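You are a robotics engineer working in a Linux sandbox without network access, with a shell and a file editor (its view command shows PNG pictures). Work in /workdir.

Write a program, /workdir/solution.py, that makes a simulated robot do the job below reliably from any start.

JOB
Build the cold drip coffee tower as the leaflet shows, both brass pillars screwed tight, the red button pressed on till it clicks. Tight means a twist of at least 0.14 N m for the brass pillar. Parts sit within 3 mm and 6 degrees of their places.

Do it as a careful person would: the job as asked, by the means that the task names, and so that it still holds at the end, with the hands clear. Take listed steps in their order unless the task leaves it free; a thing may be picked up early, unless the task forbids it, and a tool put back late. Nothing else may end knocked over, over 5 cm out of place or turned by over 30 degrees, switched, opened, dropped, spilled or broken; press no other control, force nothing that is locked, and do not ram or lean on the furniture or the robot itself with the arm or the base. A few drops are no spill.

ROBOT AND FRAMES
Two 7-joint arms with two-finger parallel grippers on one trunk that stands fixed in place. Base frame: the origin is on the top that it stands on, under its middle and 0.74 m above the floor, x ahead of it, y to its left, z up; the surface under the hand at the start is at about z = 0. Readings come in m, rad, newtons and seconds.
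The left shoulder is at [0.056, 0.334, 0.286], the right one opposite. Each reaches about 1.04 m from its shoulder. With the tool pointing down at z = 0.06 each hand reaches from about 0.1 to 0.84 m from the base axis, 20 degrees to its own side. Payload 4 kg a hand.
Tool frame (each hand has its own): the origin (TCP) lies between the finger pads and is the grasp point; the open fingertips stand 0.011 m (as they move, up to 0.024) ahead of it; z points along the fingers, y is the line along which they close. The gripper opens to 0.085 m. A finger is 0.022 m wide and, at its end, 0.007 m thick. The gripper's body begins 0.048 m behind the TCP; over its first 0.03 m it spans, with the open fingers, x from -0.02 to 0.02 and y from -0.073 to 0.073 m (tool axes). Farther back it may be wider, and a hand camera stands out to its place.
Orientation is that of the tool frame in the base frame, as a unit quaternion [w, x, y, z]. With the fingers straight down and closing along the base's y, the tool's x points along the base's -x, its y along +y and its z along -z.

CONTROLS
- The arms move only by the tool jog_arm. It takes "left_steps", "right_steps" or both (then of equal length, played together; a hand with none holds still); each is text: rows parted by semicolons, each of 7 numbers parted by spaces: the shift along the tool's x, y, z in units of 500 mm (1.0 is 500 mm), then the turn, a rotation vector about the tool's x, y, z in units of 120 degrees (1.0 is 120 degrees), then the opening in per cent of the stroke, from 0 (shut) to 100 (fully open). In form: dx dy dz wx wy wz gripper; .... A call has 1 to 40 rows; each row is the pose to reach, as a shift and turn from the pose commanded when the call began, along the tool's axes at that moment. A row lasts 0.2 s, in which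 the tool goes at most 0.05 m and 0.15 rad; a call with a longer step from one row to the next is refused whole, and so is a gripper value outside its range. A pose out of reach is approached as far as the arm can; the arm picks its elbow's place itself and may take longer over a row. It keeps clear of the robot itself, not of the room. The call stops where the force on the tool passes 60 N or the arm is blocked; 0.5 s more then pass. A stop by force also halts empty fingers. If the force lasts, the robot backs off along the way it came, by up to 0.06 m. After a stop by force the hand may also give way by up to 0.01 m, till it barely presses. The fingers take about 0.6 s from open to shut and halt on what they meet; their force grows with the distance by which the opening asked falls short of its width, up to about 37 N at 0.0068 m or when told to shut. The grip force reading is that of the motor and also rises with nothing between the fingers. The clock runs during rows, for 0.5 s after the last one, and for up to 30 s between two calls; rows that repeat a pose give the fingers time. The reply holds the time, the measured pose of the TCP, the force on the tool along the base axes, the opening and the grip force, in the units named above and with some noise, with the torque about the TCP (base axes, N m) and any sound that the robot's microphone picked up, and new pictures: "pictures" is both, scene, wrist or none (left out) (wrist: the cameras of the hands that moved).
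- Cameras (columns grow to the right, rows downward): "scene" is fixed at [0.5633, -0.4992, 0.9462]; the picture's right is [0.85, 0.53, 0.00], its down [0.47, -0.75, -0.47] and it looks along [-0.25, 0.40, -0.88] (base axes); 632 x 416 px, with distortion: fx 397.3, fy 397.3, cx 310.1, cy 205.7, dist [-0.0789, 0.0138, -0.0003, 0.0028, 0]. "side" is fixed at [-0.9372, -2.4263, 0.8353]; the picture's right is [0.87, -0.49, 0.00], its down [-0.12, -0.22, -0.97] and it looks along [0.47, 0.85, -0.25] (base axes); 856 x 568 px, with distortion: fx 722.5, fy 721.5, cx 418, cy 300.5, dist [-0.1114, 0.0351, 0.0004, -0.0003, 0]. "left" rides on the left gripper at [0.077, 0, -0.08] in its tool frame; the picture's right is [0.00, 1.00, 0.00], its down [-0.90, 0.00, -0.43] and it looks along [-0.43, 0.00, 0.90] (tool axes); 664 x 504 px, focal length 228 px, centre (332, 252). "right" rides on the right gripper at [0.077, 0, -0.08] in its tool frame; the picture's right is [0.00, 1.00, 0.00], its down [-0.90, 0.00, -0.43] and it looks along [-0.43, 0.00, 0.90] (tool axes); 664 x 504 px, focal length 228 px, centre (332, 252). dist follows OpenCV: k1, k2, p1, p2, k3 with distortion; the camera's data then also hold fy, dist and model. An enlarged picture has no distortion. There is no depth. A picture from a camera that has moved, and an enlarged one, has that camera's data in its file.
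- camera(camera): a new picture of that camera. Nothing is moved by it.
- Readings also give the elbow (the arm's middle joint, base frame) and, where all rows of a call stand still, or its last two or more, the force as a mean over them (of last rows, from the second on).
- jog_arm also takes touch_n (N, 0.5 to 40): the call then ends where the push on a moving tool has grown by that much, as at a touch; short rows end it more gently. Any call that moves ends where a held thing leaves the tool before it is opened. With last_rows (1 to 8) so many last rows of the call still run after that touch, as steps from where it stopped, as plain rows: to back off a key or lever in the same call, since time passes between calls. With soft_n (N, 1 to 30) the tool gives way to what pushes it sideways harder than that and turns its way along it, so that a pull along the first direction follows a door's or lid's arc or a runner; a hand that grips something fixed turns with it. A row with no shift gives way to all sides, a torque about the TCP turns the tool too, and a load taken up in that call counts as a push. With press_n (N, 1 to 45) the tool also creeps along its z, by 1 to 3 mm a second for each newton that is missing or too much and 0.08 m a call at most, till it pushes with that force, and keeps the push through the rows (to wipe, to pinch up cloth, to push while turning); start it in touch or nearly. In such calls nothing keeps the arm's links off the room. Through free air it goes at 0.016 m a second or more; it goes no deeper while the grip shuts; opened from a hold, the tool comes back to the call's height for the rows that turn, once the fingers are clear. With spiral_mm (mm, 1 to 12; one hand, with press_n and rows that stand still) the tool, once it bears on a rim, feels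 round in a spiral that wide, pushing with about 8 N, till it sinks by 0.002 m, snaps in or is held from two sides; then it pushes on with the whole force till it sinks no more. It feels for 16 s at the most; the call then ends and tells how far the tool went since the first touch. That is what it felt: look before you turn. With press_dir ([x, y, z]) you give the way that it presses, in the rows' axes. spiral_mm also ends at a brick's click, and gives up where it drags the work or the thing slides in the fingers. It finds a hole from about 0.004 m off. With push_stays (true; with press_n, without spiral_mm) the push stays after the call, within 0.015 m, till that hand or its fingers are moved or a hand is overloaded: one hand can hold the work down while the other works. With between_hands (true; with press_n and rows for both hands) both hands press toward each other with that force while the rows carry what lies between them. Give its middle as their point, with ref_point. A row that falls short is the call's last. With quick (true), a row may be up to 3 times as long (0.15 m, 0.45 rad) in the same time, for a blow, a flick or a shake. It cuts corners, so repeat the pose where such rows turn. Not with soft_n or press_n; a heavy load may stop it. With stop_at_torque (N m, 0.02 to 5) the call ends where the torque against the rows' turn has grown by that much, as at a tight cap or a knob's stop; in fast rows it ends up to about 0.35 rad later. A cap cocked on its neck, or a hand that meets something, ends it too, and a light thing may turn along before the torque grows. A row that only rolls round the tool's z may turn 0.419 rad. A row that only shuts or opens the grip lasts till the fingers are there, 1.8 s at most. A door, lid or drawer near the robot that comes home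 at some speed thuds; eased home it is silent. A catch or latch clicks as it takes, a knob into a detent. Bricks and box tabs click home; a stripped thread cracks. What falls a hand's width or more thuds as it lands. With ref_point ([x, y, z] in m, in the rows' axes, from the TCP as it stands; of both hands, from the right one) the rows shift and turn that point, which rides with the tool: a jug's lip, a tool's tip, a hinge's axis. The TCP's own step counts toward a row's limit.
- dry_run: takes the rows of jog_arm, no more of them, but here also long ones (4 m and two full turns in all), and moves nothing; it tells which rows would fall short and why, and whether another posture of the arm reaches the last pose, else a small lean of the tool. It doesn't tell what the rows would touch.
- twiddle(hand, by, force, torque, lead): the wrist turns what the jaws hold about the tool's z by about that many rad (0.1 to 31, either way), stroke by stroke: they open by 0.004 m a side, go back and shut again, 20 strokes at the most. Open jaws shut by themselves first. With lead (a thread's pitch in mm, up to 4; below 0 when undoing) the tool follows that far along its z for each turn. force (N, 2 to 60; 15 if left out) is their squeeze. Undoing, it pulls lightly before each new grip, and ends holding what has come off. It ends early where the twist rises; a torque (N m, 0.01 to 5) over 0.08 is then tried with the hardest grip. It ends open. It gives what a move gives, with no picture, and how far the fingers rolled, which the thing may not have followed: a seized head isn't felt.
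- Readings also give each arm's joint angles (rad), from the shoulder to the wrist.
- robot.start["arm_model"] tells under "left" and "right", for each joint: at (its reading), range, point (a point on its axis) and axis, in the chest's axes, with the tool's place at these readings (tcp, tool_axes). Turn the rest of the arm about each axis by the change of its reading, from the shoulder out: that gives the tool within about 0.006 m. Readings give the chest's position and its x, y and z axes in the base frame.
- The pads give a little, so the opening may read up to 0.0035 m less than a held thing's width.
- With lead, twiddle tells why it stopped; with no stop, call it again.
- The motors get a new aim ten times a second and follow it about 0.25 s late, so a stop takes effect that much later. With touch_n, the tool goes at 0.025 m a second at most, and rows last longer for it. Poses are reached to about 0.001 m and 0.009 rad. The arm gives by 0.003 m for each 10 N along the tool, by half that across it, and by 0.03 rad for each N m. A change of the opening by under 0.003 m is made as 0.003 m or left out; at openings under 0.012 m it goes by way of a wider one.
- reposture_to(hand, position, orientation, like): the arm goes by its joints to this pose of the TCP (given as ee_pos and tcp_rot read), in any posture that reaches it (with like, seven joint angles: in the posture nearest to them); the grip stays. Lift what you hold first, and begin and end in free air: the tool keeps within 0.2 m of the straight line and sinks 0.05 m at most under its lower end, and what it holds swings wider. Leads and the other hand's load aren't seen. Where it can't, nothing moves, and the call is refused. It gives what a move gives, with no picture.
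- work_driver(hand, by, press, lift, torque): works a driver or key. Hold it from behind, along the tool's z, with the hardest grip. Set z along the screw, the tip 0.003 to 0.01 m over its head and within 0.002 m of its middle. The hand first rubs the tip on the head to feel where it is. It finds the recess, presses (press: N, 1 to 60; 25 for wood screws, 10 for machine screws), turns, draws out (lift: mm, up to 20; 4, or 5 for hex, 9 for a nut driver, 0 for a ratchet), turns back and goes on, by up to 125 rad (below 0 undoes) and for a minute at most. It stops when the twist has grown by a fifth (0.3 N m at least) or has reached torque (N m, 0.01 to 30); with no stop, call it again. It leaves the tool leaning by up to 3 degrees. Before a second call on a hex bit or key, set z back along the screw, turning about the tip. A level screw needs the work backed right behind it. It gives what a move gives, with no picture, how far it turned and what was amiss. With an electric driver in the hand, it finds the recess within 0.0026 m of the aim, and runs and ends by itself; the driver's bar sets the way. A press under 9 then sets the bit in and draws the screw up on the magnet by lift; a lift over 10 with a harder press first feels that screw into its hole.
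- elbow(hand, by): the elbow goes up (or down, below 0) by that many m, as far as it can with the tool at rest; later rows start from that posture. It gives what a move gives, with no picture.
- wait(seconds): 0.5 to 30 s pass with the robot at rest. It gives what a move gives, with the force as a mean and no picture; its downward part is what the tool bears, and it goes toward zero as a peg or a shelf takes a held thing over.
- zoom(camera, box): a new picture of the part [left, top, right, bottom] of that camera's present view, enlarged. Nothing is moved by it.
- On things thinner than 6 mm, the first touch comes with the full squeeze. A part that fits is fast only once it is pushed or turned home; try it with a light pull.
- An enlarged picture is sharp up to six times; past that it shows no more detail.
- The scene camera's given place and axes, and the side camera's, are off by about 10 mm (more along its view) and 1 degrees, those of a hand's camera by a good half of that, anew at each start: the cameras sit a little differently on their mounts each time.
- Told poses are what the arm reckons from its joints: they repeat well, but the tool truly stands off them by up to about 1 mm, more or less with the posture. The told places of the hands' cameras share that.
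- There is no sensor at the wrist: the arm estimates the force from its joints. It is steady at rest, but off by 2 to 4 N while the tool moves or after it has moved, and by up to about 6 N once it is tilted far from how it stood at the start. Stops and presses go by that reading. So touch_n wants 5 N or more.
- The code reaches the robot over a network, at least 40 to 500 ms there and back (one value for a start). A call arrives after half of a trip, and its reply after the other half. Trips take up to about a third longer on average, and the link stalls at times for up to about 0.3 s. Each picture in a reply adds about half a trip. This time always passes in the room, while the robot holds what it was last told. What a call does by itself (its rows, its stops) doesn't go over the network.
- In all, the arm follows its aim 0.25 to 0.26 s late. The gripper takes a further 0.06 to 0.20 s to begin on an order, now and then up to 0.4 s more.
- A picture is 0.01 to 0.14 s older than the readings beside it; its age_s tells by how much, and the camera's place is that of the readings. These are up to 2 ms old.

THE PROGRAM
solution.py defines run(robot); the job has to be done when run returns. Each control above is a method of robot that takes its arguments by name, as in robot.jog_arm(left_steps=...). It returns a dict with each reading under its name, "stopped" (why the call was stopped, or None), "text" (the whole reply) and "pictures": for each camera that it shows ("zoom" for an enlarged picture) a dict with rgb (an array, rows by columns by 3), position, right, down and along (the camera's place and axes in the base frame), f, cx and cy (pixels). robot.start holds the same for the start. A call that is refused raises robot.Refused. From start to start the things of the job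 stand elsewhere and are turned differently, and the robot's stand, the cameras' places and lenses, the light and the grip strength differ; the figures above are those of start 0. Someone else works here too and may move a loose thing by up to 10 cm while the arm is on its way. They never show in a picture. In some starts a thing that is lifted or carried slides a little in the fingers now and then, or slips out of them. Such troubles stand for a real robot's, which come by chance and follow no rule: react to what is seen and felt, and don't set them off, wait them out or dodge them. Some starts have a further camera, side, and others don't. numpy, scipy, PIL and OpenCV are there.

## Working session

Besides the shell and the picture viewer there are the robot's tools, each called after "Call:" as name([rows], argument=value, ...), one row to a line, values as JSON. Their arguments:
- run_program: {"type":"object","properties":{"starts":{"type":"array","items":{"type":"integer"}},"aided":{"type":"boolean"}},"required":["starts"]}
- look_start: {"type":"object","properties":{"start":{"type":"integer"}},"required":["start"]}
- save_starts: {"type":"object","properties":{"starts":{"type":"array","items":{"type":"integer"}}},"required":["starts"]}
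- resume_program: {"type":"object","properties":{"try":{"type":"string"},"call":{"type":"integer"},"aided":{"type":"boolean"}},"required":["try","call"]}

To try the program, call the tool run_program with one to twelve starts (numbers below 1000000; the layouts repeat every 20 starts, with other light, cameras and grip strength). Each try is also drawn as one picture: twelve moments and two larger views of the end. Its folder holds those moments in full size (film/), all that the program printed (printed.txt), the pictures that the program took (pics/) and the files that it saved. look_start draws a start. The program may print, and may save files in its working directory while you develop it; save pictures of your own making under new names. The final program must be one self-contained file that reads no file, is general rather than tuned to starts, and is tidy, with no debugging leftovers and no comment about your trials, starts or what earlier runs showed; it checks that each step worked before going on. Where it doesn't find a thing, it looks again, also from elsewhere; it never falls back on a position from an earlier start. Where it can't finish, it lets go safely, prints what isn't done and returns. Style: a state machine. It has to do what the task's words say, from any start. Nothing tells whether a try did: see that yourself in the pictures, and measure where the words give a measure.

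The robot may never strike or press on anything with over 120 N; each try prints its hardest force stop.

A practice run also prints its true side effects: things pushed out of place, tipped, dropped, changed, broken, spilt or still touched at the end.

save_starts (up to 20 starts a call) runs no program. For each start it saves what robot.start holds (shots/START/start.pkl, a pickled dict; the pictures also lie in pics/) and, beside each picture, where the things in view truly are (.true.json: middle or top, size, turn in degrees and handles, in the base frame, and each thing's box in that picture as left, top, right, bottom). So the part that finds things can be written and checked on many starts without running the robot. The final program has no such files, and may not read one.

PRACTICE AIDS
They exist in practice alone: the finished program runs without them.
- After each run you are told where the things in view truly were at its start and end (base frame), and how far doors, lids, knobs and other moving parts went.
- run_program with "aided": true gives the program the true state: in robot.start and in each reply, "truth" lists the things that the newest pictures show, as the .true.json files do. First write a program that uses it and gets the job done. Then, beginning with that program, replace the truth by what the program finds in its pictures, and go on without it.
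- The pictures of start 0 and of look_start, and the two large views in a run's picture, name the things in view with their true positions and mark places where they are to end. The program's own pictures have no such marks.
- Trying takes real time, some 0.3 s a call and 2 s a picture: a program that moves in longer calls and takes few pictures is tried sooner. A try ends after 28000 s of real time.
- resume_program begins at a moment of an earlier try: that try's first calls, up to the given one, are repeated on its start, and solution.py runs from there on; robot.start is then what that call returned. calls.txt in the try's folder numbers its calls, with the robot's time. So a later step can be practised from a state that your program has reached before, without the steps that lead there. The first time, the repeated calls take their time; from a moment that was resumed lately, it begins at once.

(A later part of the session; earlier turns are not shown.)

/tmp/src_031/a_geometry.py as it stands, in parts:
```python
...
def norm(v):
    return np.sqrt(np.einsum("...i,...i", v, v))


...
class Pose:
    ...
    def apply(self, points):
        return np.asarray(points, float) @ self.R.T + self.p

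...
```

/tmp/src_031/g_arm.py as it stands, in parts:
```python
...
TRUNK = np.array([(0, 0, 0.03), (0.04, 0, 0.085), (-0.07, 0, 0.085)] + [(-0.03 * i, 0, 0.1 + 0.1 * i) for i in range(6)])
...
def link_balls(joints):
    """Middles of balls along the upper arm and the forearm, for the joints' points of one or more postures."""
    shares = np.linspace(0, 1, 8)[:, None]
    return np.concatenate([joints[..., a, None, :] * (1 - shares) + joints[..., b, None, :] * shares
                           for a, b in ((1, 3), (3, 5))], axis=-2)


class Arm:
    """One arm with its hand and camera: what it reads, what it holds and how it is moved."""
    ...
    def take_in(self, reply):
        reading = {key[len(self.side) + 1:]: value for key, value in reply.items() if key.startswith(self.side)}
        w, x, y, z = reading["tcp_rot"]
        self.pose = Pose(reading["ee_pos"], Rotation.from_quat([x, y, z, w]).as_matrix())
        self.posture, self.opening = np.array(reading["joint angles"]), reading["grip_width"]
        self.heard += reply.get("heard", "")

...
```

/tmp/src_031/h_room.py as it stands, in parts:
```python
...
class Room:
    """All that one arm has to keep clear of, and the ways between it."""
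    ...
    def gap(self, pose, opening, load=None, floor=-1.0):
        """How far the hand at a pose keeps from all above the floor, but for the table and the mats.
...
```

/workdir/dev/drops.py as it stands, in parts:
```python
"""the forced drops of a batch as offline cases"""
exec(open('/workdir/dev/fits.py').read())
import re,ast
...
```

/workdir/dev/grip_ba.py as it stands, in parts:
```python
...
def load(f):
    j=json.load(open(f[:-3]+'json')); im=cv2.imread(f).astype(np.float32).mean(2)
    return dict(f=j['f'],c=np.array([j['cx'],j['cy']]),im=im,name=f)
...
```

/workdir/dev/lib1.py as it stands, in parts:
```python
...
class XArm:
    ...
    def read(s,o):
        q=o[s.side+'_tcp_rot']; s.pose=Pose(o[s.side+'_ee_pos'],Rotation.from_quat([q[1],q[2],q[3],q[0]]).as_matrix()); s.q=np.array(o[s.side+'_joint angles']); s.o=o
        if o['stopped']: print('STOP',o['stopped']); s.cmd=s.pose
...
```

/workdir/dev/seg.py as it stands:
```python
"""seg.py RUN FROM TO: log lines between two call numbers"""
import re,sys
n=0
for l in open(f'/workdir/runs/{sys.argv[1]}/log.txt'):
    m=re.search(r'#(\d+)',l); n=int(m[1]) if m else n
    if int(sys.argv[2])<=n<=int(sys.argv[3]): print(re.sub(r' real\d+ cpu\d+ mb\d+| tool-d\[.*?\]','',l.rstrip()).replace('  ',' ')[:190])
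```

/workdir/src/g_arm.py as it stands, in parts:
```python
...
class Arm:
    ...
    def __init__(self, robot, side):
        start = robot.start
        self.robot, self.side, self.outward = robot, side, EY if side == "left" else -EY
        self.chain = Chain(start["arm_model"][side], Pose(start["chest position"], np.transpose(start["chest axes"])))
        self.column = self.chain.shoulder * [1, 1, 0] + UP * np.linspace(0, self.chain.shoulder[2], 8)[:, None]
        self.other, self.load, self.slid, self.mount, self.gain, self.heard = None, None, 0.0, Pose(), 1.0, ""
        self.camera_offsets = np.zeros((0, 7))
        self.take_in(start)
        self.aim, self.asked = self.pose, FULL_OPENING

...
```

```bash
cd /workdir; python3 dev/seg.py 031_start122 660 675 | cut -c1-260 | head -30; cat dev/fits.py | head -40; cat dev/tail_log.py | head -80; cat src/b_chain.py
```

```text
 fit#661 find_anew rod[261.9 332.9 14.8] lean[-56.6 -0.5] d[ 0.1 -0.1 -0.1] ev[-0.03, -0.03]
 search rod 0.45 rod[348.7 304.4 12.1] lean[-56.9  4.8] [21s]
 near 0.36 rod[348.6 304.5 12.1] lean[-56.8  4.9]
== approach rod right #663 t1687.0
 plan left yaw -5 open 29 q [-1.93 -0.41 -1.61 2.33 -0.64 0.81 -2.3 ]
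locate rod left #666 t1712.8
 fit#668 refind rod[350.6 304.9 12.4] lean[-56.8  4.9] d[2. 0.4 0.3] ev[0.27]
 near 0.57 rod[312. 307.2  1.9] lean[0. 0.]
OUTCOME rod FAILED [((316, -337, 50), 0, -86.0)]
== approach tank left #668 t1712.8
 plan left yaw 0 open 70 q [-1.54 -0.79 -2.59 1.28 -0.54 1.26 2.15]
locate tank left #673 t1744.1
 fit#675 refind tank[ 119.4 -220.4  -0. ] lean[0. 0.] d[-0.2 0.6 -0. ] ev[0.79]
 near 0.79 tank[ 119.4 -220.4  -0. ] lean[0. 0.]
 fit#675 refind tank[ 119.8 -220.4  46.1] lean[ 0. -0.] d[0.4 0. 0.1] ev[0.57]
pick tank left #675 t1744.1
"""rebuilds the views of the logged fits"""
exec(open('/workdir/dev/common.py').read())
def _T(t): return Thing(t[0],Pose(t[1],t[2]))
class Run:
    def __init__(s,r):
        s.d=f'/workdir/runs/{r}'; s.fits=pickle.load(open(s.d+'/fits.pkl','rb')); s.files=[f for f in sorted(glob.glob(s.d+'/pics/*.png'),key=lambda f:int(os.path.basename(f).split('_')[0])) if not os.path.basename(f).startswith('000_')]
        s.calls=pickle.load(open(s.d+'/calls.pkl','rb')); s.pics=[c for c in s.calls if c[1] in('zoom','camera')]
        S=list(pickle.load(open(s.d+'/snaps.pkl','rb')).values())[0]; s.mount={h:Pose(a[0],a[1]) for h,a in zip(('right','left'),S['arms'])}; s.gain={h:np.array(a[2]) for h,a in zip(('right','left'),S['arms'])}
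    def picture(s,i):
        c=s.pics[i]; p=dict(list(c[3]['pictures'].values())[0]); p['rgb']=cv2.imread(s.files[i])[:,:,::-1]; return p,c[2]['camera']
    def view(s,v):
        p,side=s.picture(v[0]); w=View(p,gain=v[3]); w.camera=Pose(v[1],v[2]); f=cv2.imdecode(np.frombuffer(v[4],np.uint8),-1)/np.float32(1e4); w.free=np.where(f>5.9,np.float32(FAR),f); w.side=side; w.gain=v[3]; return w
    def each(s,who):
        for f in s.fits:
            if f['who'] in who: yield f,_T(f['thing']),_T(f['out']),[s.view(v) for v in f['views']],[_T(t) for t in f['others']]
# ======== dev only ========
import pickle, time, traceback, resource
np.set_printoptions(precision=2,suppress=True,linewidth=200)
cv2.setNumThreads(1)
_LOG=open('log.txt','w',buffering=1)
def log(*a): print(*a,file=_LOG)
def _mm(p): return np.round(np.array(p)*1000,1)
def _t(t): return f'{t.kind}{_mm(t.pose.p)} lean{np.round(np.degrees(t.pose.axis[:2]),1)}'+('' if t.shape.round else f' yaw {np.degrees(t.pose.yaw):.1f}')
_KEYS=('head pan','time:','chest ','left_','right_','left joints','right joints')
class Rec:
    def __init__(s,r): s.r=r; s.start=r.start; s.Refused=r.Refused; s.calls=[]; s.n=globals().get('CALL0',0); s.g={}; s.t=0; s.save('start',{},r.start)
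    def save(s,n,k,o): s.calls.append((s.n,n,k,{**o,'pictures':{c:{a:b for a,b in p.items() if a!='rgb'} for c,p in o.get('pictures',{}).items()}}))
    def __getattr__(s,n):
        def f(**k):
            s.n+=1
            try: o=getattr(s.r,n)(**k)
            except s.Refused as e: log(f'  #{s.n} {n} REFUSED {e}'); s.calls.append((s.n,n,k,str(e))); raise
            s.save(n,k,o); s.t=o.get('time',s.t)
            side=k.get('hand') or ('left' if 'left_steps' in k else 'right')
            extra=' | '.join(l for l in o['text'].split('\n') if l and not l.startswith(_KEYS)) if n not in('zoom','camera') else ''
            extra=extra.replace('the force on the tool changed by as much as was asked; the commanded pose now lies on the row\'s line, as far along as the tool got','TOUCH')
            opts={a:b for a,b in k.items() if not a.endswith('_steps')}
            if n not in('zoom','camera'):
                gf=o[side+'_gripper_force']
                if s.g.get(side,0)>8 and gf<0.7*s.g[side] and any(a.load for a in _B[0].arms): extra+=f' GRIPDIP {s.g[side]}->{gf}'
                s.g[side]=gf
            if n not in('zoom','camera') and (extra or opts or o['stopped']):
                log(f'  #{s.n} t{s.t} {n} {opts} p{_mm(o[side+"_ee_pos"])} F{o[side+"_wrist_force"]} w{o[side+"_grip_width"]*1000:.1f} g{o[side+"_gripper_force"]} {extra}')
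            return o
        return f
def _ov(v,things,others,focus=None):
    im=(255*np.clip(v.rgb*v.gain/255,0,1)**.7).astype(np.uint8)[:,:,::-1].copy()
    for t in things:
        p,_,w=seen_edges(v,t,[o for o in others if o.shape is not t.shape or norm(o.pose.p-t.pose.p)>.012],focus)
        for (a,b),ww in zip(v.project(t.pose.apply(p))-.5,w): cv2.circle(im,(int(a*16),int(b*16)),20,(0,255,0) if ww>.9 else (255,255,0) if ww>.4 else (255,0,255),-1,cv2.LINE_AA,4)
    return im
_FITS=[]; _PIC=[0]; _pic=Arm.picture
def _picture(s,*a,**k):
    p=_pic(s,*a,**k); _PIC[0]+=1; return p
Arm.picture=_picture; _look=Arm.look
def _lookf(s,*a,**k):
    v=_look(s,*a,**k); v.serial=_PIC[0]-1; v.gain=s.gain; return v
Arm.look=_lookf
def _keep(who,thing,out,views,leeway,others,focus):
    T=lambda t:(t.kind,t.pose.p,t.pose.R)
    _FITS.append(dict(n=_B[0].robot.n,who=who,thing=T(thing),out=T(out),leeway=leeway,others=[T(t) for t in others],focus=focus,views=[(v.serial,v.camera.p,v.camera.R,v.gain,cv2.imencode('.png',np.uint16(np.minimum(v.free,6)*1e4))[1].tobytes()) for v in views]))
_LF=[]; _fit=fit; _B=[]; _DEPTH=[0]
def fit(thing,views,leeway,others=(),focus=None):
    out=_fit(thing,views,leeway,others,focus); import sys; who=sys._getframe(1).f_code.co_name
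    if who=='refit': who=sys._getframe(2).f_code.co_name
    if who=='fit_load': who='measure_load'
    if who not in('near','is_gone'):
        b=_B[0]; d=out.pose.p-thing.pose.p; e=[round(float(evidence(out,[v],others,focus)),2) for v in views]
        if who!='measure_load' or not _LF: _keep(who,thing,out,views,leeway,others,focus)
        if who=='measure_load': _LF.append((out,e,views,others)); return out
        log(f'  fit#{b.robot.n} {who} {_t(out)} d{_mm(d)} tool-d{_mm(d@b.arm.pose.R)} ev{e}')
        cv2.imwrite(f'f{b.robot.n:03d}_{who}_{thing.kind}{len(_DEPTH)}.jpg',np.hstack([_ov(v,[out],others,focus) for v in views]),[1,80]); _DEPTH.append(0)
    return out
def _wrap(cls,name,show):
    g=getattr(cls,name)
    def f(s,*a,**k):
        t0=time.time(); o=g(s,*a,**k); m=show(s,o,a)
        if m: log(m,f'[{time.time()-t0:.0f}s]')
        return o
    setattr(cls,name,f)
_wrap(Search,'best',lambda s,o,a:f'  search {s.kind} {o[1]:.2f} '+(_t(o[0]) if o[0] else ''))
_ml=Lookout.measure_load
def ml(s,arm,**k):
    h=arm.held; _LF.clear(); o=_ml(s,arm,**k); n=arm.held; d=n.pose.p-h.pose.p; N=_B[0].robot.n
    log(f'  load#{N} {_t(n)} tool-d{_mm(d@arm.pose.R)} '+' '.join(f'{(t.pose.p-h.pose.p)[2]*1000:.1f}:{e}' for t,e,_,_ in _LF)+(' SLID' if norm(d)>.003 else ''))
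    cv2.imwrite(f'f{N:03d}_load_{n.kind}.jpg',np.hstack([_ov(v,[n],_LF[0][3]) for v in _LF[0][2]]),[1,80]); return o
Lookout.measure_load=ml
_gone=is_gone
def is_gone(t,v,o):
    r=_gone(t,v,o)
    if r: log('  GONE',_t(t))
    return r
_near=Search.near
def near(s,*a,**k):
    import sys; o=_near(s,*a,**k)


# ---------------------------------------------------------------- kinematics

class Chain:
    """Forward and inverse kinematics of one arm, from the model that the robot gives."""

    def __init__(self, model, chest):
        self.points = chest.apply(model["point"])
        self.axes = unit(np.array(model["axis"]) @ chest.R.T)
        self.tool = chest * Pose(model["tcp"], Rotation.from_matrix(np.array(model["tool_axes"]).T).as_matrix())
        self.limits = np.array(model["range"])
        points, axes, p, R = self.forward(-np.array([model["at"]]))
        self.points, self.axes, self.tool = points[0], axes[0], Pose(p[0], R[0])
        self.signs = np.sign(self.axes.sum(axis=1))
        self.shoulder = np.append(self.points[0, :2], self.points[1, 2])
        self.upper, self.fore = np.diff(self.points[[1, 3, 5], 2])
        self.hand = self.tool.p[2] - self.points[5, 2]

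    def forward(self, q):
        """For postures q (n by 7): the joints' points and axes, the tool's place and axes."""
        n = len(q)
        turns = turn((q[:, :, None] * self.axes).reshape(-1, 3)).reshape(n, 7, 3, 3)
        R, t = np.tile(np.eye(3), (n, 1, 1)), np.zeros((n, 3))
        points, axes = np.empty((n, 7, 3)), np.empty((n, 7, 3))
        for j in range(7):
            points[:, j] = R @ self.points[j] + t
            axes[:, j] = R @ self.axes[j]
            R = R @ turns[:, j]
            t = points[:, j] - R @ self.points[j]
        return points, axes, R @ self.tool.p + t, R @ self.tool.R

    def step(self, q, p, R):
        """One least-motion step of postures q toward a pose, as the arm itself makes it."""
        points, axes, at, now = self.forward(q)
        twist = R @ now.transpose(0, 2, 1)
        error = np.hstack([p - at, (twist[:, [2, 0, 1], [1, 2, 0]] - twist[:, [1, 2, 0], [2, 0, 1]]) / 2])
        J = np.concatenate([np.cross(axes, at[:, None] - points), axes], axis=2)
        gain = np.linalg.solve(J.transpose(0, 2, 1) @ J + 1e-5 * np.eye(6), error[:, :, None])
        return q + (J @ gain)[:, :, 0], norm(error)

    def follow(self, q, poses):
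        """The postures that the arm takes along the poses, or None where it loses them."""
        q, postures = np.array([q], float), []
        for pose in poses:
            for _ in range(3):
                q, error = self.step(q, pose.p, pose.R)
                if error[0] < 0.004:
                    break
            else:
                return None
            postures.append(q[0])
        return np.array(postures)

    def rising(self, q):
        """The postures through which the elbow goes up as far as it can while the tool rests."""
        _, _, p, R = self.forward(q[None])
        postures = [q]
        for _ in range(60):
            points, axes = (rows[0] for rows in self.forward(q[None])[:2])
            idle = np.linalg.svd(np.hstack([np.cross(axes, p - points), axes]))[0][:, -1]
            rise = idle[:3] @ np.cross(axes[:3], points[3] - points[:3])[:, 2]
            q = self.step((q + 0.08 * np.sign(rise) * idle)[None], p, R)[0][0]
            if abs(rise) < 0.015 or self.margin(q) < min(0.2, self.margin(postures[-1])):
                break
            postures.append(q)
        return np.array(postures)

    def postures(self, pose):
        """Postures that reach the pose, for a range of elbow places."""
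        reach = pose.p - self.hand * pose.axis - self.shoulder
        span = norm(reach)
        if not abs(self.upper - self.fore) + 0.05 < span < self.upper + self.fore - 0.03:
            return np.zeros((0, 7))
        along = reach / span
        side = unit(np.cross(UP + 1e-3 * EX, along))
        swivel = np.radians(np.arange(-100, 101, 12.5))[:, None]
        out = np.cos(swivel) * np.cross(along, side) + np.sin(swivel) * side
        ahead = (self.upper ** 2 - self.fore ** 2 + span ** 2) / (2 * span)
        elbow = ahead * along + np.sqrt(self.upper ** 2 - ahead ** 2) * out
        upper, fore = unit(elbow), unit(reach - elbow)
        hinge = unit(np.cross(upper, fore))
        first = self._euler(np.stack([np.cross(hinge, upper), hinge, upper], axis=2))
        last = self._euler(np.stack([np.cross(hinge, fore), hinge, fore], axis=1) @ pose.R @ self.tool.R.T)
        bend = np.arccos(np.sum(upper * fore, axis=1))[:, None]
        q = np.hstack([first, bend, last])
        flipped = q * [1, -1, 1, 1, 1, 1, 1] + [np.pi, 0, np.pi, 0, 0, 0, 0]
        q = wrap(np.vstack([q, flipped]) * self.signs)
        for _ in range(3):
            q, error = self.step(q, pose.p, pose.R)
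        return q[(error < 0.003) & (self.margin(q) > 0.06)]

    def margin(self, q):
        return np.minimum(q - self.limits[:, 0], self.limits[:, 1] - q).min(axis=-1)

    @staticmethod
    def _euler(R):
        """The angles of a z, y, z joint triple."""
        return np.stack([np.arctan2(R[:, 1, 2], R[:, 0, 2]), np.arccos(np.clip(R[:, 2, 2], -1, 1)),
                         np.arctan2(R[:, 2, 1], -R[:, 2, 0])], axis=1)
```

```bash
cd /workdir; cat dev/common.py | head -30; cat > /tmp/aa.py <<'EOF'
exec(open('/workdir/dev/fits.py').read())
import glob
class FR:
    def __init__(s,st): s.start=st
def gaps(a,b):
    hand=lambda o:o.pose.apply([(0, -0.035, -0.01), (0, 0.035, -0.01), (0, -0.04, -0.06), (0, 0.04, -0.06),(0.06, 0, -0.11), (0.03, 0, -0.16), (0, 0, -0.11), (0, 0, -0.21), (0, 0, -0.26)])
    la,lb=link_balls(a.joints),link_balls(b.joints)
    d=lambda x,y:norm(x[:,None]-y[None]).min()
    return dict(ll=d(la,lb),lh=d(la,hand(b)),hl=d(hand(a),lb),hh=d(hand(a),hand(b)),hcol=d(hand(a),b.column),lcol=d(la[2:],b.column),htr=d(hand(a),TRUNK),ltr=d(la[2:],TRUNK))
for r in sorted(glob.glob('/workdir/runs/0[23]*_start*')):
    try: C=pickle.load(open(r+'/calls.pkl','rb'))
    except Exception: continue
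    st=C[0][3]
    if 'arm_model' not in st: continue
    A={s:Arm(FR(st),s) for s in('left','right')}
    last=None
    for c in C:
        if isinstance(c[3],dict) and 'would meet' in c[3].get('text',''):
            for a in A.values(): a.take_in(c[3])
            side='left' if 'left_steps' in c[2] or c[2].get('hand')=='left' else 'right'
            g=gaps(A[side],A['left' if side=='right' else 'right'])
            t=c[3]['text']; i=t.index('would meet')
            key=tuple(np.round(A[side].pose.p,2))
            if key!=last: print(r[-12:],c[0],side,t[i:i+45].replace('\n',' '),{k:round(v*1000) for k,v in g.items()},np.round(A['left'].pose.p,2),np.round(A['right'].pose.p,2))
            last=key
EOF
python3 /tmp/aa.py
```

```text
import sys,glob,json,pickle,os,time
for _f in sorted(glob.glob('/workdir/src/*.py')): exec(compile(open(_f).read(),_f,'exec'))
np.set_printoptions(precision=3,suppress=True,linewidth=170)
def pic(f):
    j=json.load(open(f[:-3]+'json')); j['rgb']=cv2.imread(f)[:,:,::-1]
    if isinstance(j['right'],dict): j['arms']=dict(right=j['right'],left=j['left']); j['right']=np.cross(j['down'],j['along'])
    return j
def mstr(m): return np.r_[m.p*1000,np.degrees(turn_vector(m.R))]
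_M={}
def mount_of(d,side):
    if (d,side) not in _M: _M[d,side]=calibrate([View(pic(f'{d}/pics/000_{side}.png')),View(pic(f'{d}/cal_{side}.png'))])[0]
    return _M[d,side]
def truth(s):
    return list({(t['name'],tuple(t['centre'])):t for f in glob.glob(f'/workdir/shots/{s%20}/pics/*.true.json') for t in json.load(open(f))['things']}.values())
def overlay(v,things,others=(),gam=.7,k=1):
    im=(255*np.clip(v.rgb/255,0,1)**gam).astype(np.uint8)[:,:,::-1].copy()
    if k!=1: im=cv2.resize(im,None,fx=k,fy=k,interpolation=cv2.INTER_CUBIC)
    for t in things:
        p,_,w=seen_edges(v,t,[o for o in others if o is not t])
        for (a,b),ww in zip(v.project(t.pose.apply(p))*k-.5,w):
            cv2.circle(im,(int(a*16),int(b*16)),14,(0,255,0) if ww>.9 else (255,255,0) if ww>.4 else (255,0,255),-1,cv2.LINE_AA,4)
    return im
def sheet(ims,cols,out='/workdir/dev/t.png'):
    ims=list(ims)
    while len(ims)%cols: ims.append(ims[0]*0)
    cv2.imwrite(out,np.vstack([np.hstack(ims[i:i+cols]) for i in range(0,len(ims),cols)]))
def pstr(p): return f'{p.p*1000} tilt {np.degrees(p.axis[:2])} yaw {np.degrees(p.yaw):.2f}'
KIND={'drip tower base':'base','cork coaster':'coaster','glass carafe':'carafe','carafe collar':'collar','walnut deck':'deck','pillar finial':'finial','amber coffee chamber':'chamber','stem filter':'filter','drip spreader':'spreader','drip valve seat':'seat','valve rod':'rod','blue water tank':'tank','tank lid':'lid','brass pillar':'pillar'}
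def true_things(s):
    out=[]
/023_start71 228 left would meet the robot's body; short by 0.012 m {'ll': 160, 'lh': 180, 'hl': 137, 'hh': 184, 'hcol': 101, 'lcol': 187, 'htr': 343, 'ltr': 224} [ 0.16 -0.36  0.1 ] [ 0.22 -0.56  0.34]
/023_start71 235 left would meet the robot's body; short by 0.015 m {'ll': 159, 'lh': 181, 'hl': 136, 'hh': 185, 'hcol': 101, 'lcol': 189, 'htr': 344, 'ltr': 224} [ 0.16 -0.36  0.11] [ 0.22 -0.56  0.34]
/023_start71 236 left would meet the robot's body; short by 0.007 m {'ll': 159, 'lh': 182, 'hl': 136, 'hh': 185, 'hcol': 101, 'lcol': 188, 'htr': 344, 'ltr': 225} [ 0.16 -0.36  0.1 ] [ 0.22 -0.56  0.34]
/023_start71 242 left would meet the robot's body; short by 0.014 m {'ll': 161, 'lh': 183, 'hl': 137, 'hh': 187, 'hcol': 101, 'lcol': 189, 'htr': 342, 'ltr': 226} [ 0.16 -0.35  0.1 ] [ 0.22 -0.56  0.34]
/023_start71 243 left would meet the robot's body; short by 0.013 m {'ll': 161, 'lh': 183, 'hl': 137, 'hh': 185, 'hcol': 101, 'lcol': 188, 'htr': 344, 'ltr': 226} [ 0.16 -0.36  0.1 ] [ 0.22 -0.56  0.34]
/023_start71 256 left would meet the robot's body; short by 0.012 m {'ll': 161, 'lh': 183, 'hl': 137, 'hh': 186, 'hcol': 101, 'lcol': 188, 'htr': 343, 'ltr': 227} [ 0.16 -0.35  0.1 ] [ 0.22 -0.56  0.34]
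/023_start71 257 left would meet the robot's body; short by 0.012 m {'ll': 162, 'lh': 183, 'hl': 137, 'hh': 186, 'hcol': 101, 'lcol': 188, 'htr': 343, 'ltr': 228} [ 0.16 -0.36  0.1 ] [ 0.22 -0.56  0.34]
/023_start71 312 left would meet the robot's body; short by 0.011 m {'ll': 161, 'lh': 182, 'hl': 137, 'hh': 186, 'hcol': 102, 'lcol': 188, 'htr': 343, 'ltr': 227} [ 0.16 -0.35  0.1 ] [ 0.22 -0.56  0.34]
/026_start84 125 right would meet the other arm; short by 0.037 m an {'ll': 151, 'lh': 305, 'hl': 119, 'hh': 238, 'hcol': 106, 'lcol': 291, 'htr': 299, 'ltr': 223} [0.22 0.56 0.34] [0.15 0.28 0.23]
/026_start84 128 left would meet the other arm; short by 0.037 m an {'ll': 91, 'lh': 94, 'hl': 206, 'hh': 104, 'hcol': 683, 'lcol': 643, 'htr': 466, 'ltr': 346} [0.32 0.3  0.3 ] [0.15 0.28 0.23]
031_start122 683 left would meet the other arm; short by 0.034 m an {'ll': 151, 'lh': 413, 'hl': 126, 'hh': 419, 'hcol': 97, 'lcol': 206, 'htr': 207, 'ltr': 166} [ 0.12 -0.22  0.12] [ 0.22 -0.67  0.34]
```

```bash
cd /workdir; cat > /tmp/aa.py <<'EOF'
exec(open('/workdir/dev/fits.py').read())
import glob
class FR:
    def __init__(s,st): s.start=st
def gaps(a,b):
    J=b.joints
    upper=np.linspace(J[1],J[3],40); col=np.linspace(J[1]*[1,1,0],J[1],30); fore=np.linspace(J[3],J[5],30)
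    O=np.vstack([col,upper,fore])
    ax=a.pose.apply(np.linspace((0,0,-.05),(0,0,-.31),27)); cam=a.pose.apply([(0.077,0,-.08)])
    d=lambda x,y:norm(x[:,None]-y[None]).min()
    D=norm(ax[:,None]-O[None]); i,j=np.unravel_index(D.argmin(),D.shape)
    room=Room(a,[],np.array([9,9]))
    return dict(ax=D.min(),at=(-.05-.01*i),j=j/1000,cam=d(cam,O),gap=room.gap(a.pose,a.opening))
rows=[]
for r in sorted(glob.glob('/workdir/runs/0[23]*_start*')):
    try: C=pickle.load(open(r+'/calls.pkl','rb'))
    except Exception: continue
    st=C[0][3]
    if 'arm_model' not in st: continue
    A={s:Arm(FR(st),s) for s in('left','right')}; A['left'].other=A['right']; A['right'].other=A['left']
    last=None
    for c in C:
        if isinstance(c[3],dict) and c[1]=='jog_arm':
            for a in A.values(): a.take_in(c[3])
            side='left' if 'left_steps' in c[2] else 'right'
            a=A[side]
            if norm((a.pose.p-a.other.chain.shoulder)[:2])>.25: continue
            g=gaps(a,a.other)
            t=c[3]['text']; blocked='would meet' in t
            key=tuple(np.round(a.pose.p,2))
            if key!=last: rows.append((g['ax'],r[-12:],c[0],side,'BLOCKED' if blocked else '',{k:round(v*1000) for k,v in g.items()},np.round(a.pose.p,2)))
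            last=key
rows.sort(key=lambda r:r[0])
seen={}
for r in rows:
    k=(r[1],r[4]); seen[k]=seen.get(k,0)+1
    if seen[k]<=2 and (r[0]<.14 or r[4]): print(*r[1:])
EOF
python3 /tmp/aa.py
```

```text
/023_start71 277 left BLOCKED {'ax': 112, 'at': -50, 'j': 15, 'cam': 191, 'gap': 2} [ 0.16 -0.36  0.1 ]
/023_start71 242 left BLOCKED {'ax': 113, 'at': -50, 'j': 15, 'cam': 191, 'gap': 2} [ 0.16 -0.35  0.1 ]
/026_start84 125 right BLOCKED {'ax': 117, 'at': -50, 'j': 28, 'cam': 197, 'gap': 13} [0.15 0.28 0.23]
/023_start71 308 left  {'ax': 120, 'at': -50, 'j': 21, 'cam': 198, 'gap': 8} [ 0.17 -0.36  0.16]
/023_start71 274 left  {'ax': 120, 'at': -50, 'j': 21, 'cam': 199, 'gap': 8} [ 0.17 -0.36  0.16]
029_start108 362 left  {'ax': 128, 'at': -210, 'j': 29, 'cam': 204, 'gap': 16} [ 0.17 -0.27  0.08]
029_start108 369 left  {'ax': 129, 'at': -190, 'j': 29, 'cam': 205, 'gap': 16} [ 0.17 -0.27  0.09]
/027_start93 428 left  {'ax': 129, 'at': -50, 'j': 13, 'cam': 199, 'gap': 17} [ 0.15 -0.26  0.08]
/027_start93 426 left  {'ax': 130, 'at': -50, 'j': 9, 'cam': 200, 'gap': 17} [ 0.15 -0.26  0.04]
/026_start82 599 left  {'ax': 130, 'at': -130, 'j': 29, 'cam': 201, 'gap': 12} [ 0.12 -0.22  0.15]
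/026_start82 602 left  {'ax': 130, 'at': -50, 'j': 14, 'cam': 201, 'gap': 11} [ 0.12 -0.22  0.08]
031_start124 724 right  {'ax': 132, 'at': -50, 'j': 9, 'cam': 104, 'gap': 1} [0.12 0.23 0.04]
031_start124 702 right  {'ax': 133, 'at': -50, 'j': 9, 'cam': 111, 'gap': 7} [0.12 0.22 0.04]
029_start103 59 left  {'ax': 134, 'at': -310, 'j': 44, 'cam': 134, 'gap': 19} [ 0.22 -0.25  0.15]
029_start102 428 left  {'ax': 134, 'at': -50, 'j': 9, 'cam': 115, 'gap': 3} [ 0.12 -0.22  0.04]
029_start102 430 left  {'ax': 134, 'at': -50, 'j': 13, 'cam': 116, 'gap': 4} [ 0.12 -0.22  0.08]
/024_start81 35 right  {'ax': 134, 'at': -310, 'j': 56, 'cam': 150, 'gap': 23} [0.19 0.16 0.15]
031_start122 679 left  {'ax': 134, 'at': -50, 'j': 9, 'cam': 115, 'gap': 4} [ 0.12 -0.22  0.04]
031_start122 683 left BLOCKED {'ax': 134, 'at': -50, 'j': 17, 'cam': 115, 'gap': 5} [ 0.12 -0.22  0.12]
031_start122 681 left  {'ax': 134, 'at': -50, 'j': 13, 'cam': 115, 'gap': 5} [ 0.12 -0.22  0.08]
/026_start81 35 right  {'ax': 134, 'at': -310, 'j': 56, 'cam': 150, 'gap': 23} [0.19 0.16 0.15]
029_start101 35 right  {'ax': 134, 'at': -310, 'j': 56, 'cam': 151, 'gap': 23} [0.19 0.16 0.15]
031_start121 35 right  {'ax': 134, 'at': -310, 'j': 56, 'cam': 152, 'gap': 26} [0.19 0.16 0.16]
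/026_start86 97 right  {'ax': 134, 'at': -130, 'j': 29, 'cam': 201, 'gap': 19} [0.11 0.21 0.16]
/026_start86 103 right  {'ax': 134, 'at': -250, 'j': 29, 'cam': 201, 'gap': 19} [0.11 0.21 0.04]
/027_start91 204 left  {'ax': 135, 'at': -200, 'j': 29, 'cam': 201, 'gap': 24} [ 0.19 -0.3   0.09]
/027_start91 201 left  {'ax': 136, 'at': -50, 'j': 21, 'cam': 201, 'gap': 24} [ 0.19 -0.3   0.16]
/026_start83 84 left  {'ax': 136, 'at': -310, 'j': 44, 'cam': 134, 'gap': 19} [ 0.22 -0.25  0.16]
/026_start81 197 right  {'ax': 136, 'at': -310, 'j': 52, 'cam': 207, 'gap': 27} [0.26 0.3  0.15]
/022_start62 439 left  {'ax': 136, 'at': -50, 'j': 13, 'cam': 205, 'gap': 24} [ 0.12 -0.22  0.08]
029_start103 62 left  {'ax': 136, 'at': -310, 'j': 39, 'cam': 144, 'gap': 25} [ 0.24 -0.25  0.1 ]
/022_start62 437 left  {'ax': 137, 'at': -50, 'j': 9, 'cam': 205, 'gap': 25} [ 0.12 -0.22  0.04]
029_start111 208 left  {'ax': 137, 'at': -50, 'j': 14, 'cam': 201, 'gap': 26} [ 0.19 -0.3   0.08]
029_start111 205 left  {'ax': 137, 'at': -50, 'j': 14, 'cam': 202, 'gap': 25} [ 0.19 -0.3   0.08]
031_start123 67 left  {'ax': 137, 'at': -310, 'j': 39, 'cam': 137, 'gap': 19} [ 0.24 -0.24  0.1 ]
031_start128 456 left  {'ax': 137, 'at': -50, 'j': 10, 'cam': 114, 'gap': 12} [ 0.17 -0.27  0.05]
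/022_start77 288 left  {'ax': 137, 'at': -50, 'j': 14, 'cam': 199, 'gap': 22} [ 0.19 -0.29  0.08]
031_start128 458 left  {'ax': 137, 'at': -50, 'j': 14, 'cam': 115, 'gap': 13} [ 0.17 -0.27  0.09]
031_start126 69 right  {'ax': 137, 'at': -250, 'j': 34, 'cam': 203, 'gap': 23} [0.11 0.21 0.08]
/023_start79 203 left  {'ax': 137, 'at': -240, 'j': 29, 'cam': 196, 'gap': 17} [ 0.19 -0.28  0.04]
/022_start77 286 left  {'ax': 137, 'at': -50, 'j': 9, 'cam': 200, 'gap': 21} [ 0.19 -0.29  0.04]
/022_start63 63 left  {'ax': 138, 'at': -310, 'j': 39, 'cam': 181, 'gap': 30} [ 0.24 -0.25  0.1 ]
031_start126 67 right  {'ax': 138, 'at': -290, 'j': 34, 'cam': 204, 'gap': 23} [0.11 0.21 0.03]
/023_start79 200 left  {'ax': 138, 'at': -200, 'j': 29, 'cam': 197, 'gap': 17} [ 0.19 -0.28  0.09]
/027_start97 206 left  {'ax': 138, 'at': -200, 'j': 29, 'cam': 201, 'gap': 23} [ 0.19 -0.29  0.09]
030_start117 200 left  {'ax': 138, 'at': -200, 'j': 29, 'cam': 201, 'gap': 23} [ 0.19 -0.29  0.09]
030_start117 203 left  {'ax': 138, 'at': -240, 'j': 29, 'cam': 201, 'gap': 22} [ 0.19 -0.29  0.04]
029_start106 62 right  {'ax': 138, 'at': -300, 'j': 40, 'cam': 119, 'gap': 7} [0.11 0.2  0.09]
029_start106 57 right  {'ax': 138, 'at': -260, 'j': 42, 'cam': 120, 'gap': 7} [0.11 0.2  0.15]
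/027_start97 203 left  {'ax': 139, 'at': -50, 'j': 21, 'cam': 201, 'gap': 23} [ 0.19 -0.29  0.15]
031_start123 65 left  {'ax': 139, 'at': -310, 'j': 40, 'cam': 137, 'gap': 19} [ 0.24 -0.25  0.1 ]
/026_start83 81 left  {'ax': 139, 'at': -310, 'j': 39, 'cam': 145, 'gap': 27} [ 0.24 -0.25  0.1 ]
```

```bash
cd /workdir; cat > /tmp/aa.py <<'EOF'
exec(open('/workdir/dev/fits.py').read())
import glob
class FR:
    def __init__(s,st): s.start=st
def line(a):
    J=a.joints
    return np.vstack([np.linspace(J[1],J[3],40),np.linspace(J[3],J[5],30),np.linspace(J[5],a.pose.p,31)])
rows=[]
for r in sorted(glob.glob('/workdir/runs/0[23]*_start*')):
    try: C=pickle.load(open(r+'/calls.pkl','rb'))
    except Exception: continue
    st=C[0][3]
    if 'arm_model' not in st: continue
    A={s:Arm(FR(st),s) for s in('left','right')}; A['left'].other=A['right']; A['right'].other=A['left']
    last=None
    for c in C:
        if isinstance(c[3],dict) and c[1]=='jog_arm':
            for a in A.values(): a.take_in(c[3])
            side='left' if 'left_steps' in c[2] else 'right'
            a=A[side]
            key=tuple(np.round(a.pose.p,2))
            if key==last: continue
            last=key
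            D=norm(line(a)[:,None]-line(a.other)[None]); i,j=np.unravel_index(D.argmin(),D.shape)
            t=c[3]['text']; blocked='would meet the other' in t
            if D.min()<.17 or blocked: rows.append((D.min(),r[-12:],c[0],side,'BLOCKED' if blocked else '',round(D.min()*1000),i,j,'links',round(D[:70,:70].min()*1000),np.round(a.pose.p,2)))
rows.sort(key=lambda r:r[0])
seen={}
for r in rows:
    k=(r[1],r[4]); seen[k]=seen.get(k,0)+1
    if seen[k]<=1 and (r[0]<.145 or r[4] or r[-2]<160): print(*r[1:])
EOF
python3 /tmp/aa.py
```

```text
/026_start84 128 left BLOCKED 87 26 67 links 87 [0.32 0.3  0.3 ]
/026_start84 129 right  87 67 26 links 87 [0.15 0.28 0.23]
031_start126 165 left  93 100 100 links 167 [0.22 0.25 0.21]
/026_start86 177 right  98 86 100 links 236 [0.28 0.24 0.04]
031_start125 475 left  102 90 100 links 293 [ 0.29 -0.12  0.04]
/022_start73 33 right  123 88 100 links 163 [0.23 0.27 0.06]
/027_start95 332 right  126 100 100 links 237 [ 0.38 -0.06  0.25]
029_start108 362 left  129 80 0 links 143 [ 0.17 -0.27  0.08]
/023_start71 235 left  129 84 0 links 158 [ 0.16 -0.36  0.11]
/026_start82 599 left  130 87 0 links 145 [ 0.12 -0.22  0.15]
/024_start81 35 right  134 69 26 links 134 [0.19 0.16 0.15]
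031_start121 35 right  134 69 26 links 134 [0.19 0.16 0.16]
029_start103 59 left  134 69 14 links 134 [ 0.22 -0.25  0.15]
/026_start81 35 right  134 69 26 links 134 [0.19 0.16 0.15]
029_start101 35 right  135 69 26 links 135 [0.19 0.16 0.15]
/027_start91 204 left  136 81 0 links 152 [ 0.19 -0.3   0.09]
031_start123 67 left  136 69 9 links 136 [ 0.24 -0.24  0.1 ]
029_start111 206 left  137 76 0 links 146 [ 0.19 -0.3   0.04]
/026_start83 84 left  137 69 14 links 137 [ 0.22 -0.25  0.16]
031_start122 641 right  137 69 17 links 137 [0.23 0.31 0.15]
/022_start77 288 left  138 80 0 links 156 [ 0.19 -0.29  0.08]
030_start117 200 left  138 81 0 links 155 [ 0.19 -0.29  0.09]
/023_start79 200 left  138 81 0 links 150 [ 0.19 -0.28  0.09]
/022_start63 63 left  138 69 9 links 138 [ 0.24 -0.25  0.1 ]
/022_start67 166 right  138 99 100 links 247 [ 0.38 -0.11  0.18]
/027_start97 206 left  138 81 0 links 155 [ 0.19 -0.29  0.09]
029_start106 57 right  139 75 12 links 139 [0.11 0.2  0.15]
/027_start93 337 right  139 80 0 links 144 [0.2  0.34 0.07]
/027_start96 339 right  140 100 100 links 228 [ 0.41 -0.08  0.25]
030_start120 413 left  140 69 18 links 140 [ 0.21 -0.33  0.16]
/022_start66 137 right  140 80 0 links 141 [0.11 0.2  0.08]
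030_start116 336 right  141 100 100 links 227 [ 0.41 -0.08  0.25]
027_start100 414 left  141 69 18 links 141 [ 0.21 -0.33  0.16]
031_start127 514 left  142 69 11 links 142 [ 0.19 -0.25  0.08]
030_start118 65 left  142 68 10 links 142 [ 0.2  -0.34  0.08]
031_start122 716 left BLOCKED 143 80 5 links 144 [ 0.12 -0.22  0.12]
031_start128 458 left  144 74 9 links 144 [ 0.17 -0.27  0.09]
031_start124 684 right  145 72 26 links 145 [0.11 0.2  0.27]
029_start102 430 left  147 81 0 links 148 [ 0.12 -0.22  0.08]
031_start130 59 left  148 69 23 links 148 [ 0.07 -0.11  0.15]
030_start119 226 left  148 74 7 links 149 [ 0.19 -0.28  0.09]
/026_start90 73 left  149 69 23 links 149 [ 0.07 -0.11  0.16]
029_start110 61 left  149 69 23 links 149 [ 0.07 -0.11  0.16]
030_start113 245 right  152 69 36 links 152 [0.24 0.11 0.29]
/028_start71 102 left  152 73 4 links 154 [ 0.18 -0.1   0.15]
/022_start62 439 left  152 81 0 links 158 [ 0.12 -0.22  0.08]
029_start112 495 left  159 69 24 links 159 [ 0.17 -0.19  0.22]
```

```bash
cd /workdir; grep -h -B1 "find_anew" runs/0{25,26,27,29,30,31}_start*/log.txt | grep -v "^--" | sed -e 's/ real.*//; s/lean\[[^]]*\]//; s/tool-d\[[^]]*\]//; s/  */ /g' | grep -A1 -E "TRUTH" | grep -v "^--" | paste - - | cut -c1-170 | head -90
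```

```text
 TRUTH [((313, -271, 36), 0, 135.0)]	 fit#79 find_anew carafe[ 365.3 -405.2 7.6] d[-1.4 0.7 -0.5] ev[0.04, 0.03]
 TRUTH [((357, -162, 15), 0, 116.0)]	 fit#125 find_anew collar[ 358. -161.8 6.4] d[-1. -1.5 -1.5] ev[0.89, 0.9]
 TRUTH [((-45, -174, 26), 0, -138.0)]	 fit#260 find_anew chamber[ 20.7 -111.8 0.2] d[-2.2 -1. 0.2] ev[0.0, 0.0]
 TRUTH [((324, -267, 20), 106, 69.0)]	 fit#309 find_anew filter[ 283.9 -234.1 7.8] d[ 1.7 1.8 -0.3] ev[0.01, 0.01]
 TRUTH [((362, -317, 26), 36, -146.0)]	 fit#443 find_anew seat[ 352.2 -316.3 8.3] d[3.5 3. 0.3] ev[0.07, 0.14]
 TRUTH [((338, -350, 31), 0, 49.0)]	 fit#531 find_anew tank[ 355.1 -490.5 -0.1] d[-4.7 -0.4 -0.1] ev[0.0]
 TRUTH [((276, -211, 18), 0, 143.0)]	 fit#575 find_anew lid[ 163.9 -333.1 5.9] d[ 3.1 -1. -0. ] ev[-0.01, 0.01]
 TRUTH [((102, -21, 36), 29, -142.0)]	 fit#85 find_anew carafe[ 84.1 -97.2 0.1] d[0.5 1.2 0.1] ev[0.02, 0.05]
 TRUTH [((313, -164, 20), 106, -120.0)]	 fit#342 find_anew filter[ 294.6 -184.9 7.9] d[-0.6 2.5 -0.2] ev[-0.03, 0.01]
 TRUTH [((225, -200, 19), 106, 93.0)]	 fit#381 find_anew filter[ 213.5 -165.7 25. ] d[-1.2 3.3 -0.4] ev[0.03, 0.01]
 TRUTH [((232, -250, 20), 106, 5.0)]	 fit#424 find_anew filter[ 196.4 -181.4 25.3] d[-2.3 -0.3 0. ] ev[0.02, 0.0]
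 TRUTH [((316, -337, 50), 0, -86.0)]	 fit#592 find_anew rod[ 315.6 -337.1 7.9] d[ 0.6 0.5 -0.1] ev[0.15, 0.42]
 TRUTH [((405, -300, 40), 73, -57.0)]	 fit#81 find_anew carafe[ 268.2 -246.5 6.6] d[ 2.2 -1.7 -0.1] ev[-0.04, -0.03]
 TRUTH [((394, -186, 30), 0, -91.0)]	 fit#386 find_anew filter[ 394.3 -186.5 8.1] d[1. 0.2 0.1] ev[0.42, 0.74]
 TRUTH [((469, -328, 18), 0, 69.0)]	 fit#637 find_anew lid[ 584.5 -221.4 -0.1] d[-1.1 2.5 0. ] ev[0.01, 0.02]
 TRUTH [((131, -16, 28), 0, 174.0)]	 fit#78 find_anew carafe[131.1 -15.9 -0.3] d[-0.9 -0.4 -0.4] ev[0.57, 0.55]
 TRUTH [((271, -192, 30), 0, 110.0)]	 fit#262 find_anew filter[ 271.5 -192.2 7.3] d[ 1.7 0.5 -0.7] ev[0.52, 0.55]
 TRUTH [((284, -167, 11), 90, -167.0)]	 fit#438 find_anew rod[ 315.1 -287.6 8.1] d[-0.2 -0.1 0. ] ev[-0.01, -0.04]
 TRUTH [((270, 35, 29), 90, -174.0)]	 fit#490 find_anew tank[ 198.6 -139.3 7.9] d[-1.1 0.4 0. ] ev[0.02, 0.01]
 TRUTH [((240, 200, 10), 180, 138.0)]	 fit#582 find_anew lid[354. 161.3 -0.1] d[-0.5 0.3 0. ] ev[0.0, 0.0]
 TRUTH [((272, -9, 28), 90, 0.0)]	 fit#77 find_anew carafe[269. -64.9 6.2] d[-2.9 -2.2 -0. ] ev[0.01, -0.02]
 TRUTH [((411, 245, 17), 90, -73.0)]	 fit#222 find_anew pillar[467.4 251.2 7.9] d[-2.4 1.3 0. ] ev[0.01, 0.01]
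 TRUTH [((236, -196, 26), 180, -144.0)]	 fit#314 find_anew chamber[ 319.4 -160.3 8. ] d[-0.6 -0.3 0. ] ev[-0.0, -0.0]
 TRUTH [((236, -195, 26), 180, -144.0)]	 fit#355 find_anew chamber[ 236.5 -195.3 52.7] d[-0. -0.5 0.6] ev[0.6, 0.6]
 TRUTH [((404, -230, 30), 0, 91.0)]	 fit#531 find_anew filter[ 404.4 -230.6 8. ] d[-0.5 0.9 -0.1] ev[0.42, 0.78]
 TRUTH [((406, -223, 15), 0, -94.0)]	 fit#575 find_anew spreader[ 480. -346. 7.9] d[ 0.6 1.6 -0.1] ev[-0.0, 0.0]
 TRUTH [((-62, 57, 28), 0, 143.0)]	 fit#80 find_anew carafe[106.6 206.1 0.2] d[-2.2 -0.2 0.1] ev[0.01, 0.01]
 TRUTH [((265, -10, 9), 99, 48.0)]	 fit#642 find_anew rod[ 364.8 -287.5 7.6] d[-0.8 0.2 -0.4] ev[0.06, 0.01]
 TRUTH [((291, -367, 23), 0, -87.0)]	 fit#716 find_anew tank[ 292.1 -366.9 1.2] d[1.1 0.9 1.2] ev[0.75, 0.72]
 TRUTH [((456, -188, 33), 98, -3.0)]	 fit#212 find_anew chamber[ 456.1 -241.7 8.2] d[0.9 0.7 0.2] ev[0.0, 0.0]
 TRUTH [((379, -170, 30), 0, -108.0)]	 fit#282 find_anew filter[ 376.4 -227. 8.1] d[-1.8 2.8 0.1] ev[0.0, -0.02]
 TRUTH [((472, -112, 15), 0, -95.0)]	 fit#329 find_anew spreader[ 471.4 -111.4 8.4] d[-0.6 -1.5 0.4] ev[0.9, 0.88]
 TRUTH [((264, -29, 34), 32, -133.0)]	 fit#524 find_anew tank[ 194.4 -244.5 -0.6] d[ 0.3 1. -0.6] ev[0.0, 0.0]
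 TRUTH [((347, -188, 30), 0, -94.0)]	 fit#310 find_anew filter[ 346. -187.5 8.7] d[ 1.1 -0.7 0.7] ev[0.54, 0.42]
 TRUTH [((176, -63, 3), 90, -95.0)]	 fit#496 find_anew rod[ 364.9 -336.3 7.9] d[ 0. 0.3 -0.1] ev[-0.03]
 TRUTH [((177, -50, 3), 90, -94.0)]	 fit#535 find_anew rod[133.9 -48.6 3.6] d[1.8 4.8 1.5] ev[0.35, 0.38]
 TRUTH [((92, -69, 23), 0, 26.0)]	 fit#561 find_anew tank[ 92.7 -67.2 0.3] d[-4.2 -4.4 0.5] ev[0.26, 0.35]
 TRUTH [((310, -195, 34), 0, -88.0)]	 fit#236 find_anew chamber[ 309.9 -194.7 8.5] d[ 0.1 -0.3 0.5] ev[0.72, 0.7]
 TRUTH [((396, -187, 30), 0, -91.0)]	 fit#280 find_anew filter[ 395.7 -185.9 7.7] d[ 0.9 0.4 -0.3] ev[0.6, 0.48]
 TRUTH [((240, -204, 10), 180, -89.0)]	 fit#533 find_anew lid[ 503.2 -310.2 6.9] d[0. 0. 0.] ev[0.0]
 TRUTH [((348, -237, 30), 0, -88.0)]	 fit#278 find_anew filter[ 347.4 -237.4 7.7] d[ 2.9 0.2 -0.3] ev[0.47, 0.56]
 TRUTH [((286, -82, 10), 180, 104.0)]	 fit#531 find_anew lid[ 225. -109.6 5.2] d[-0.8 3.4 0. ] ev[0.02, 0.02]
```

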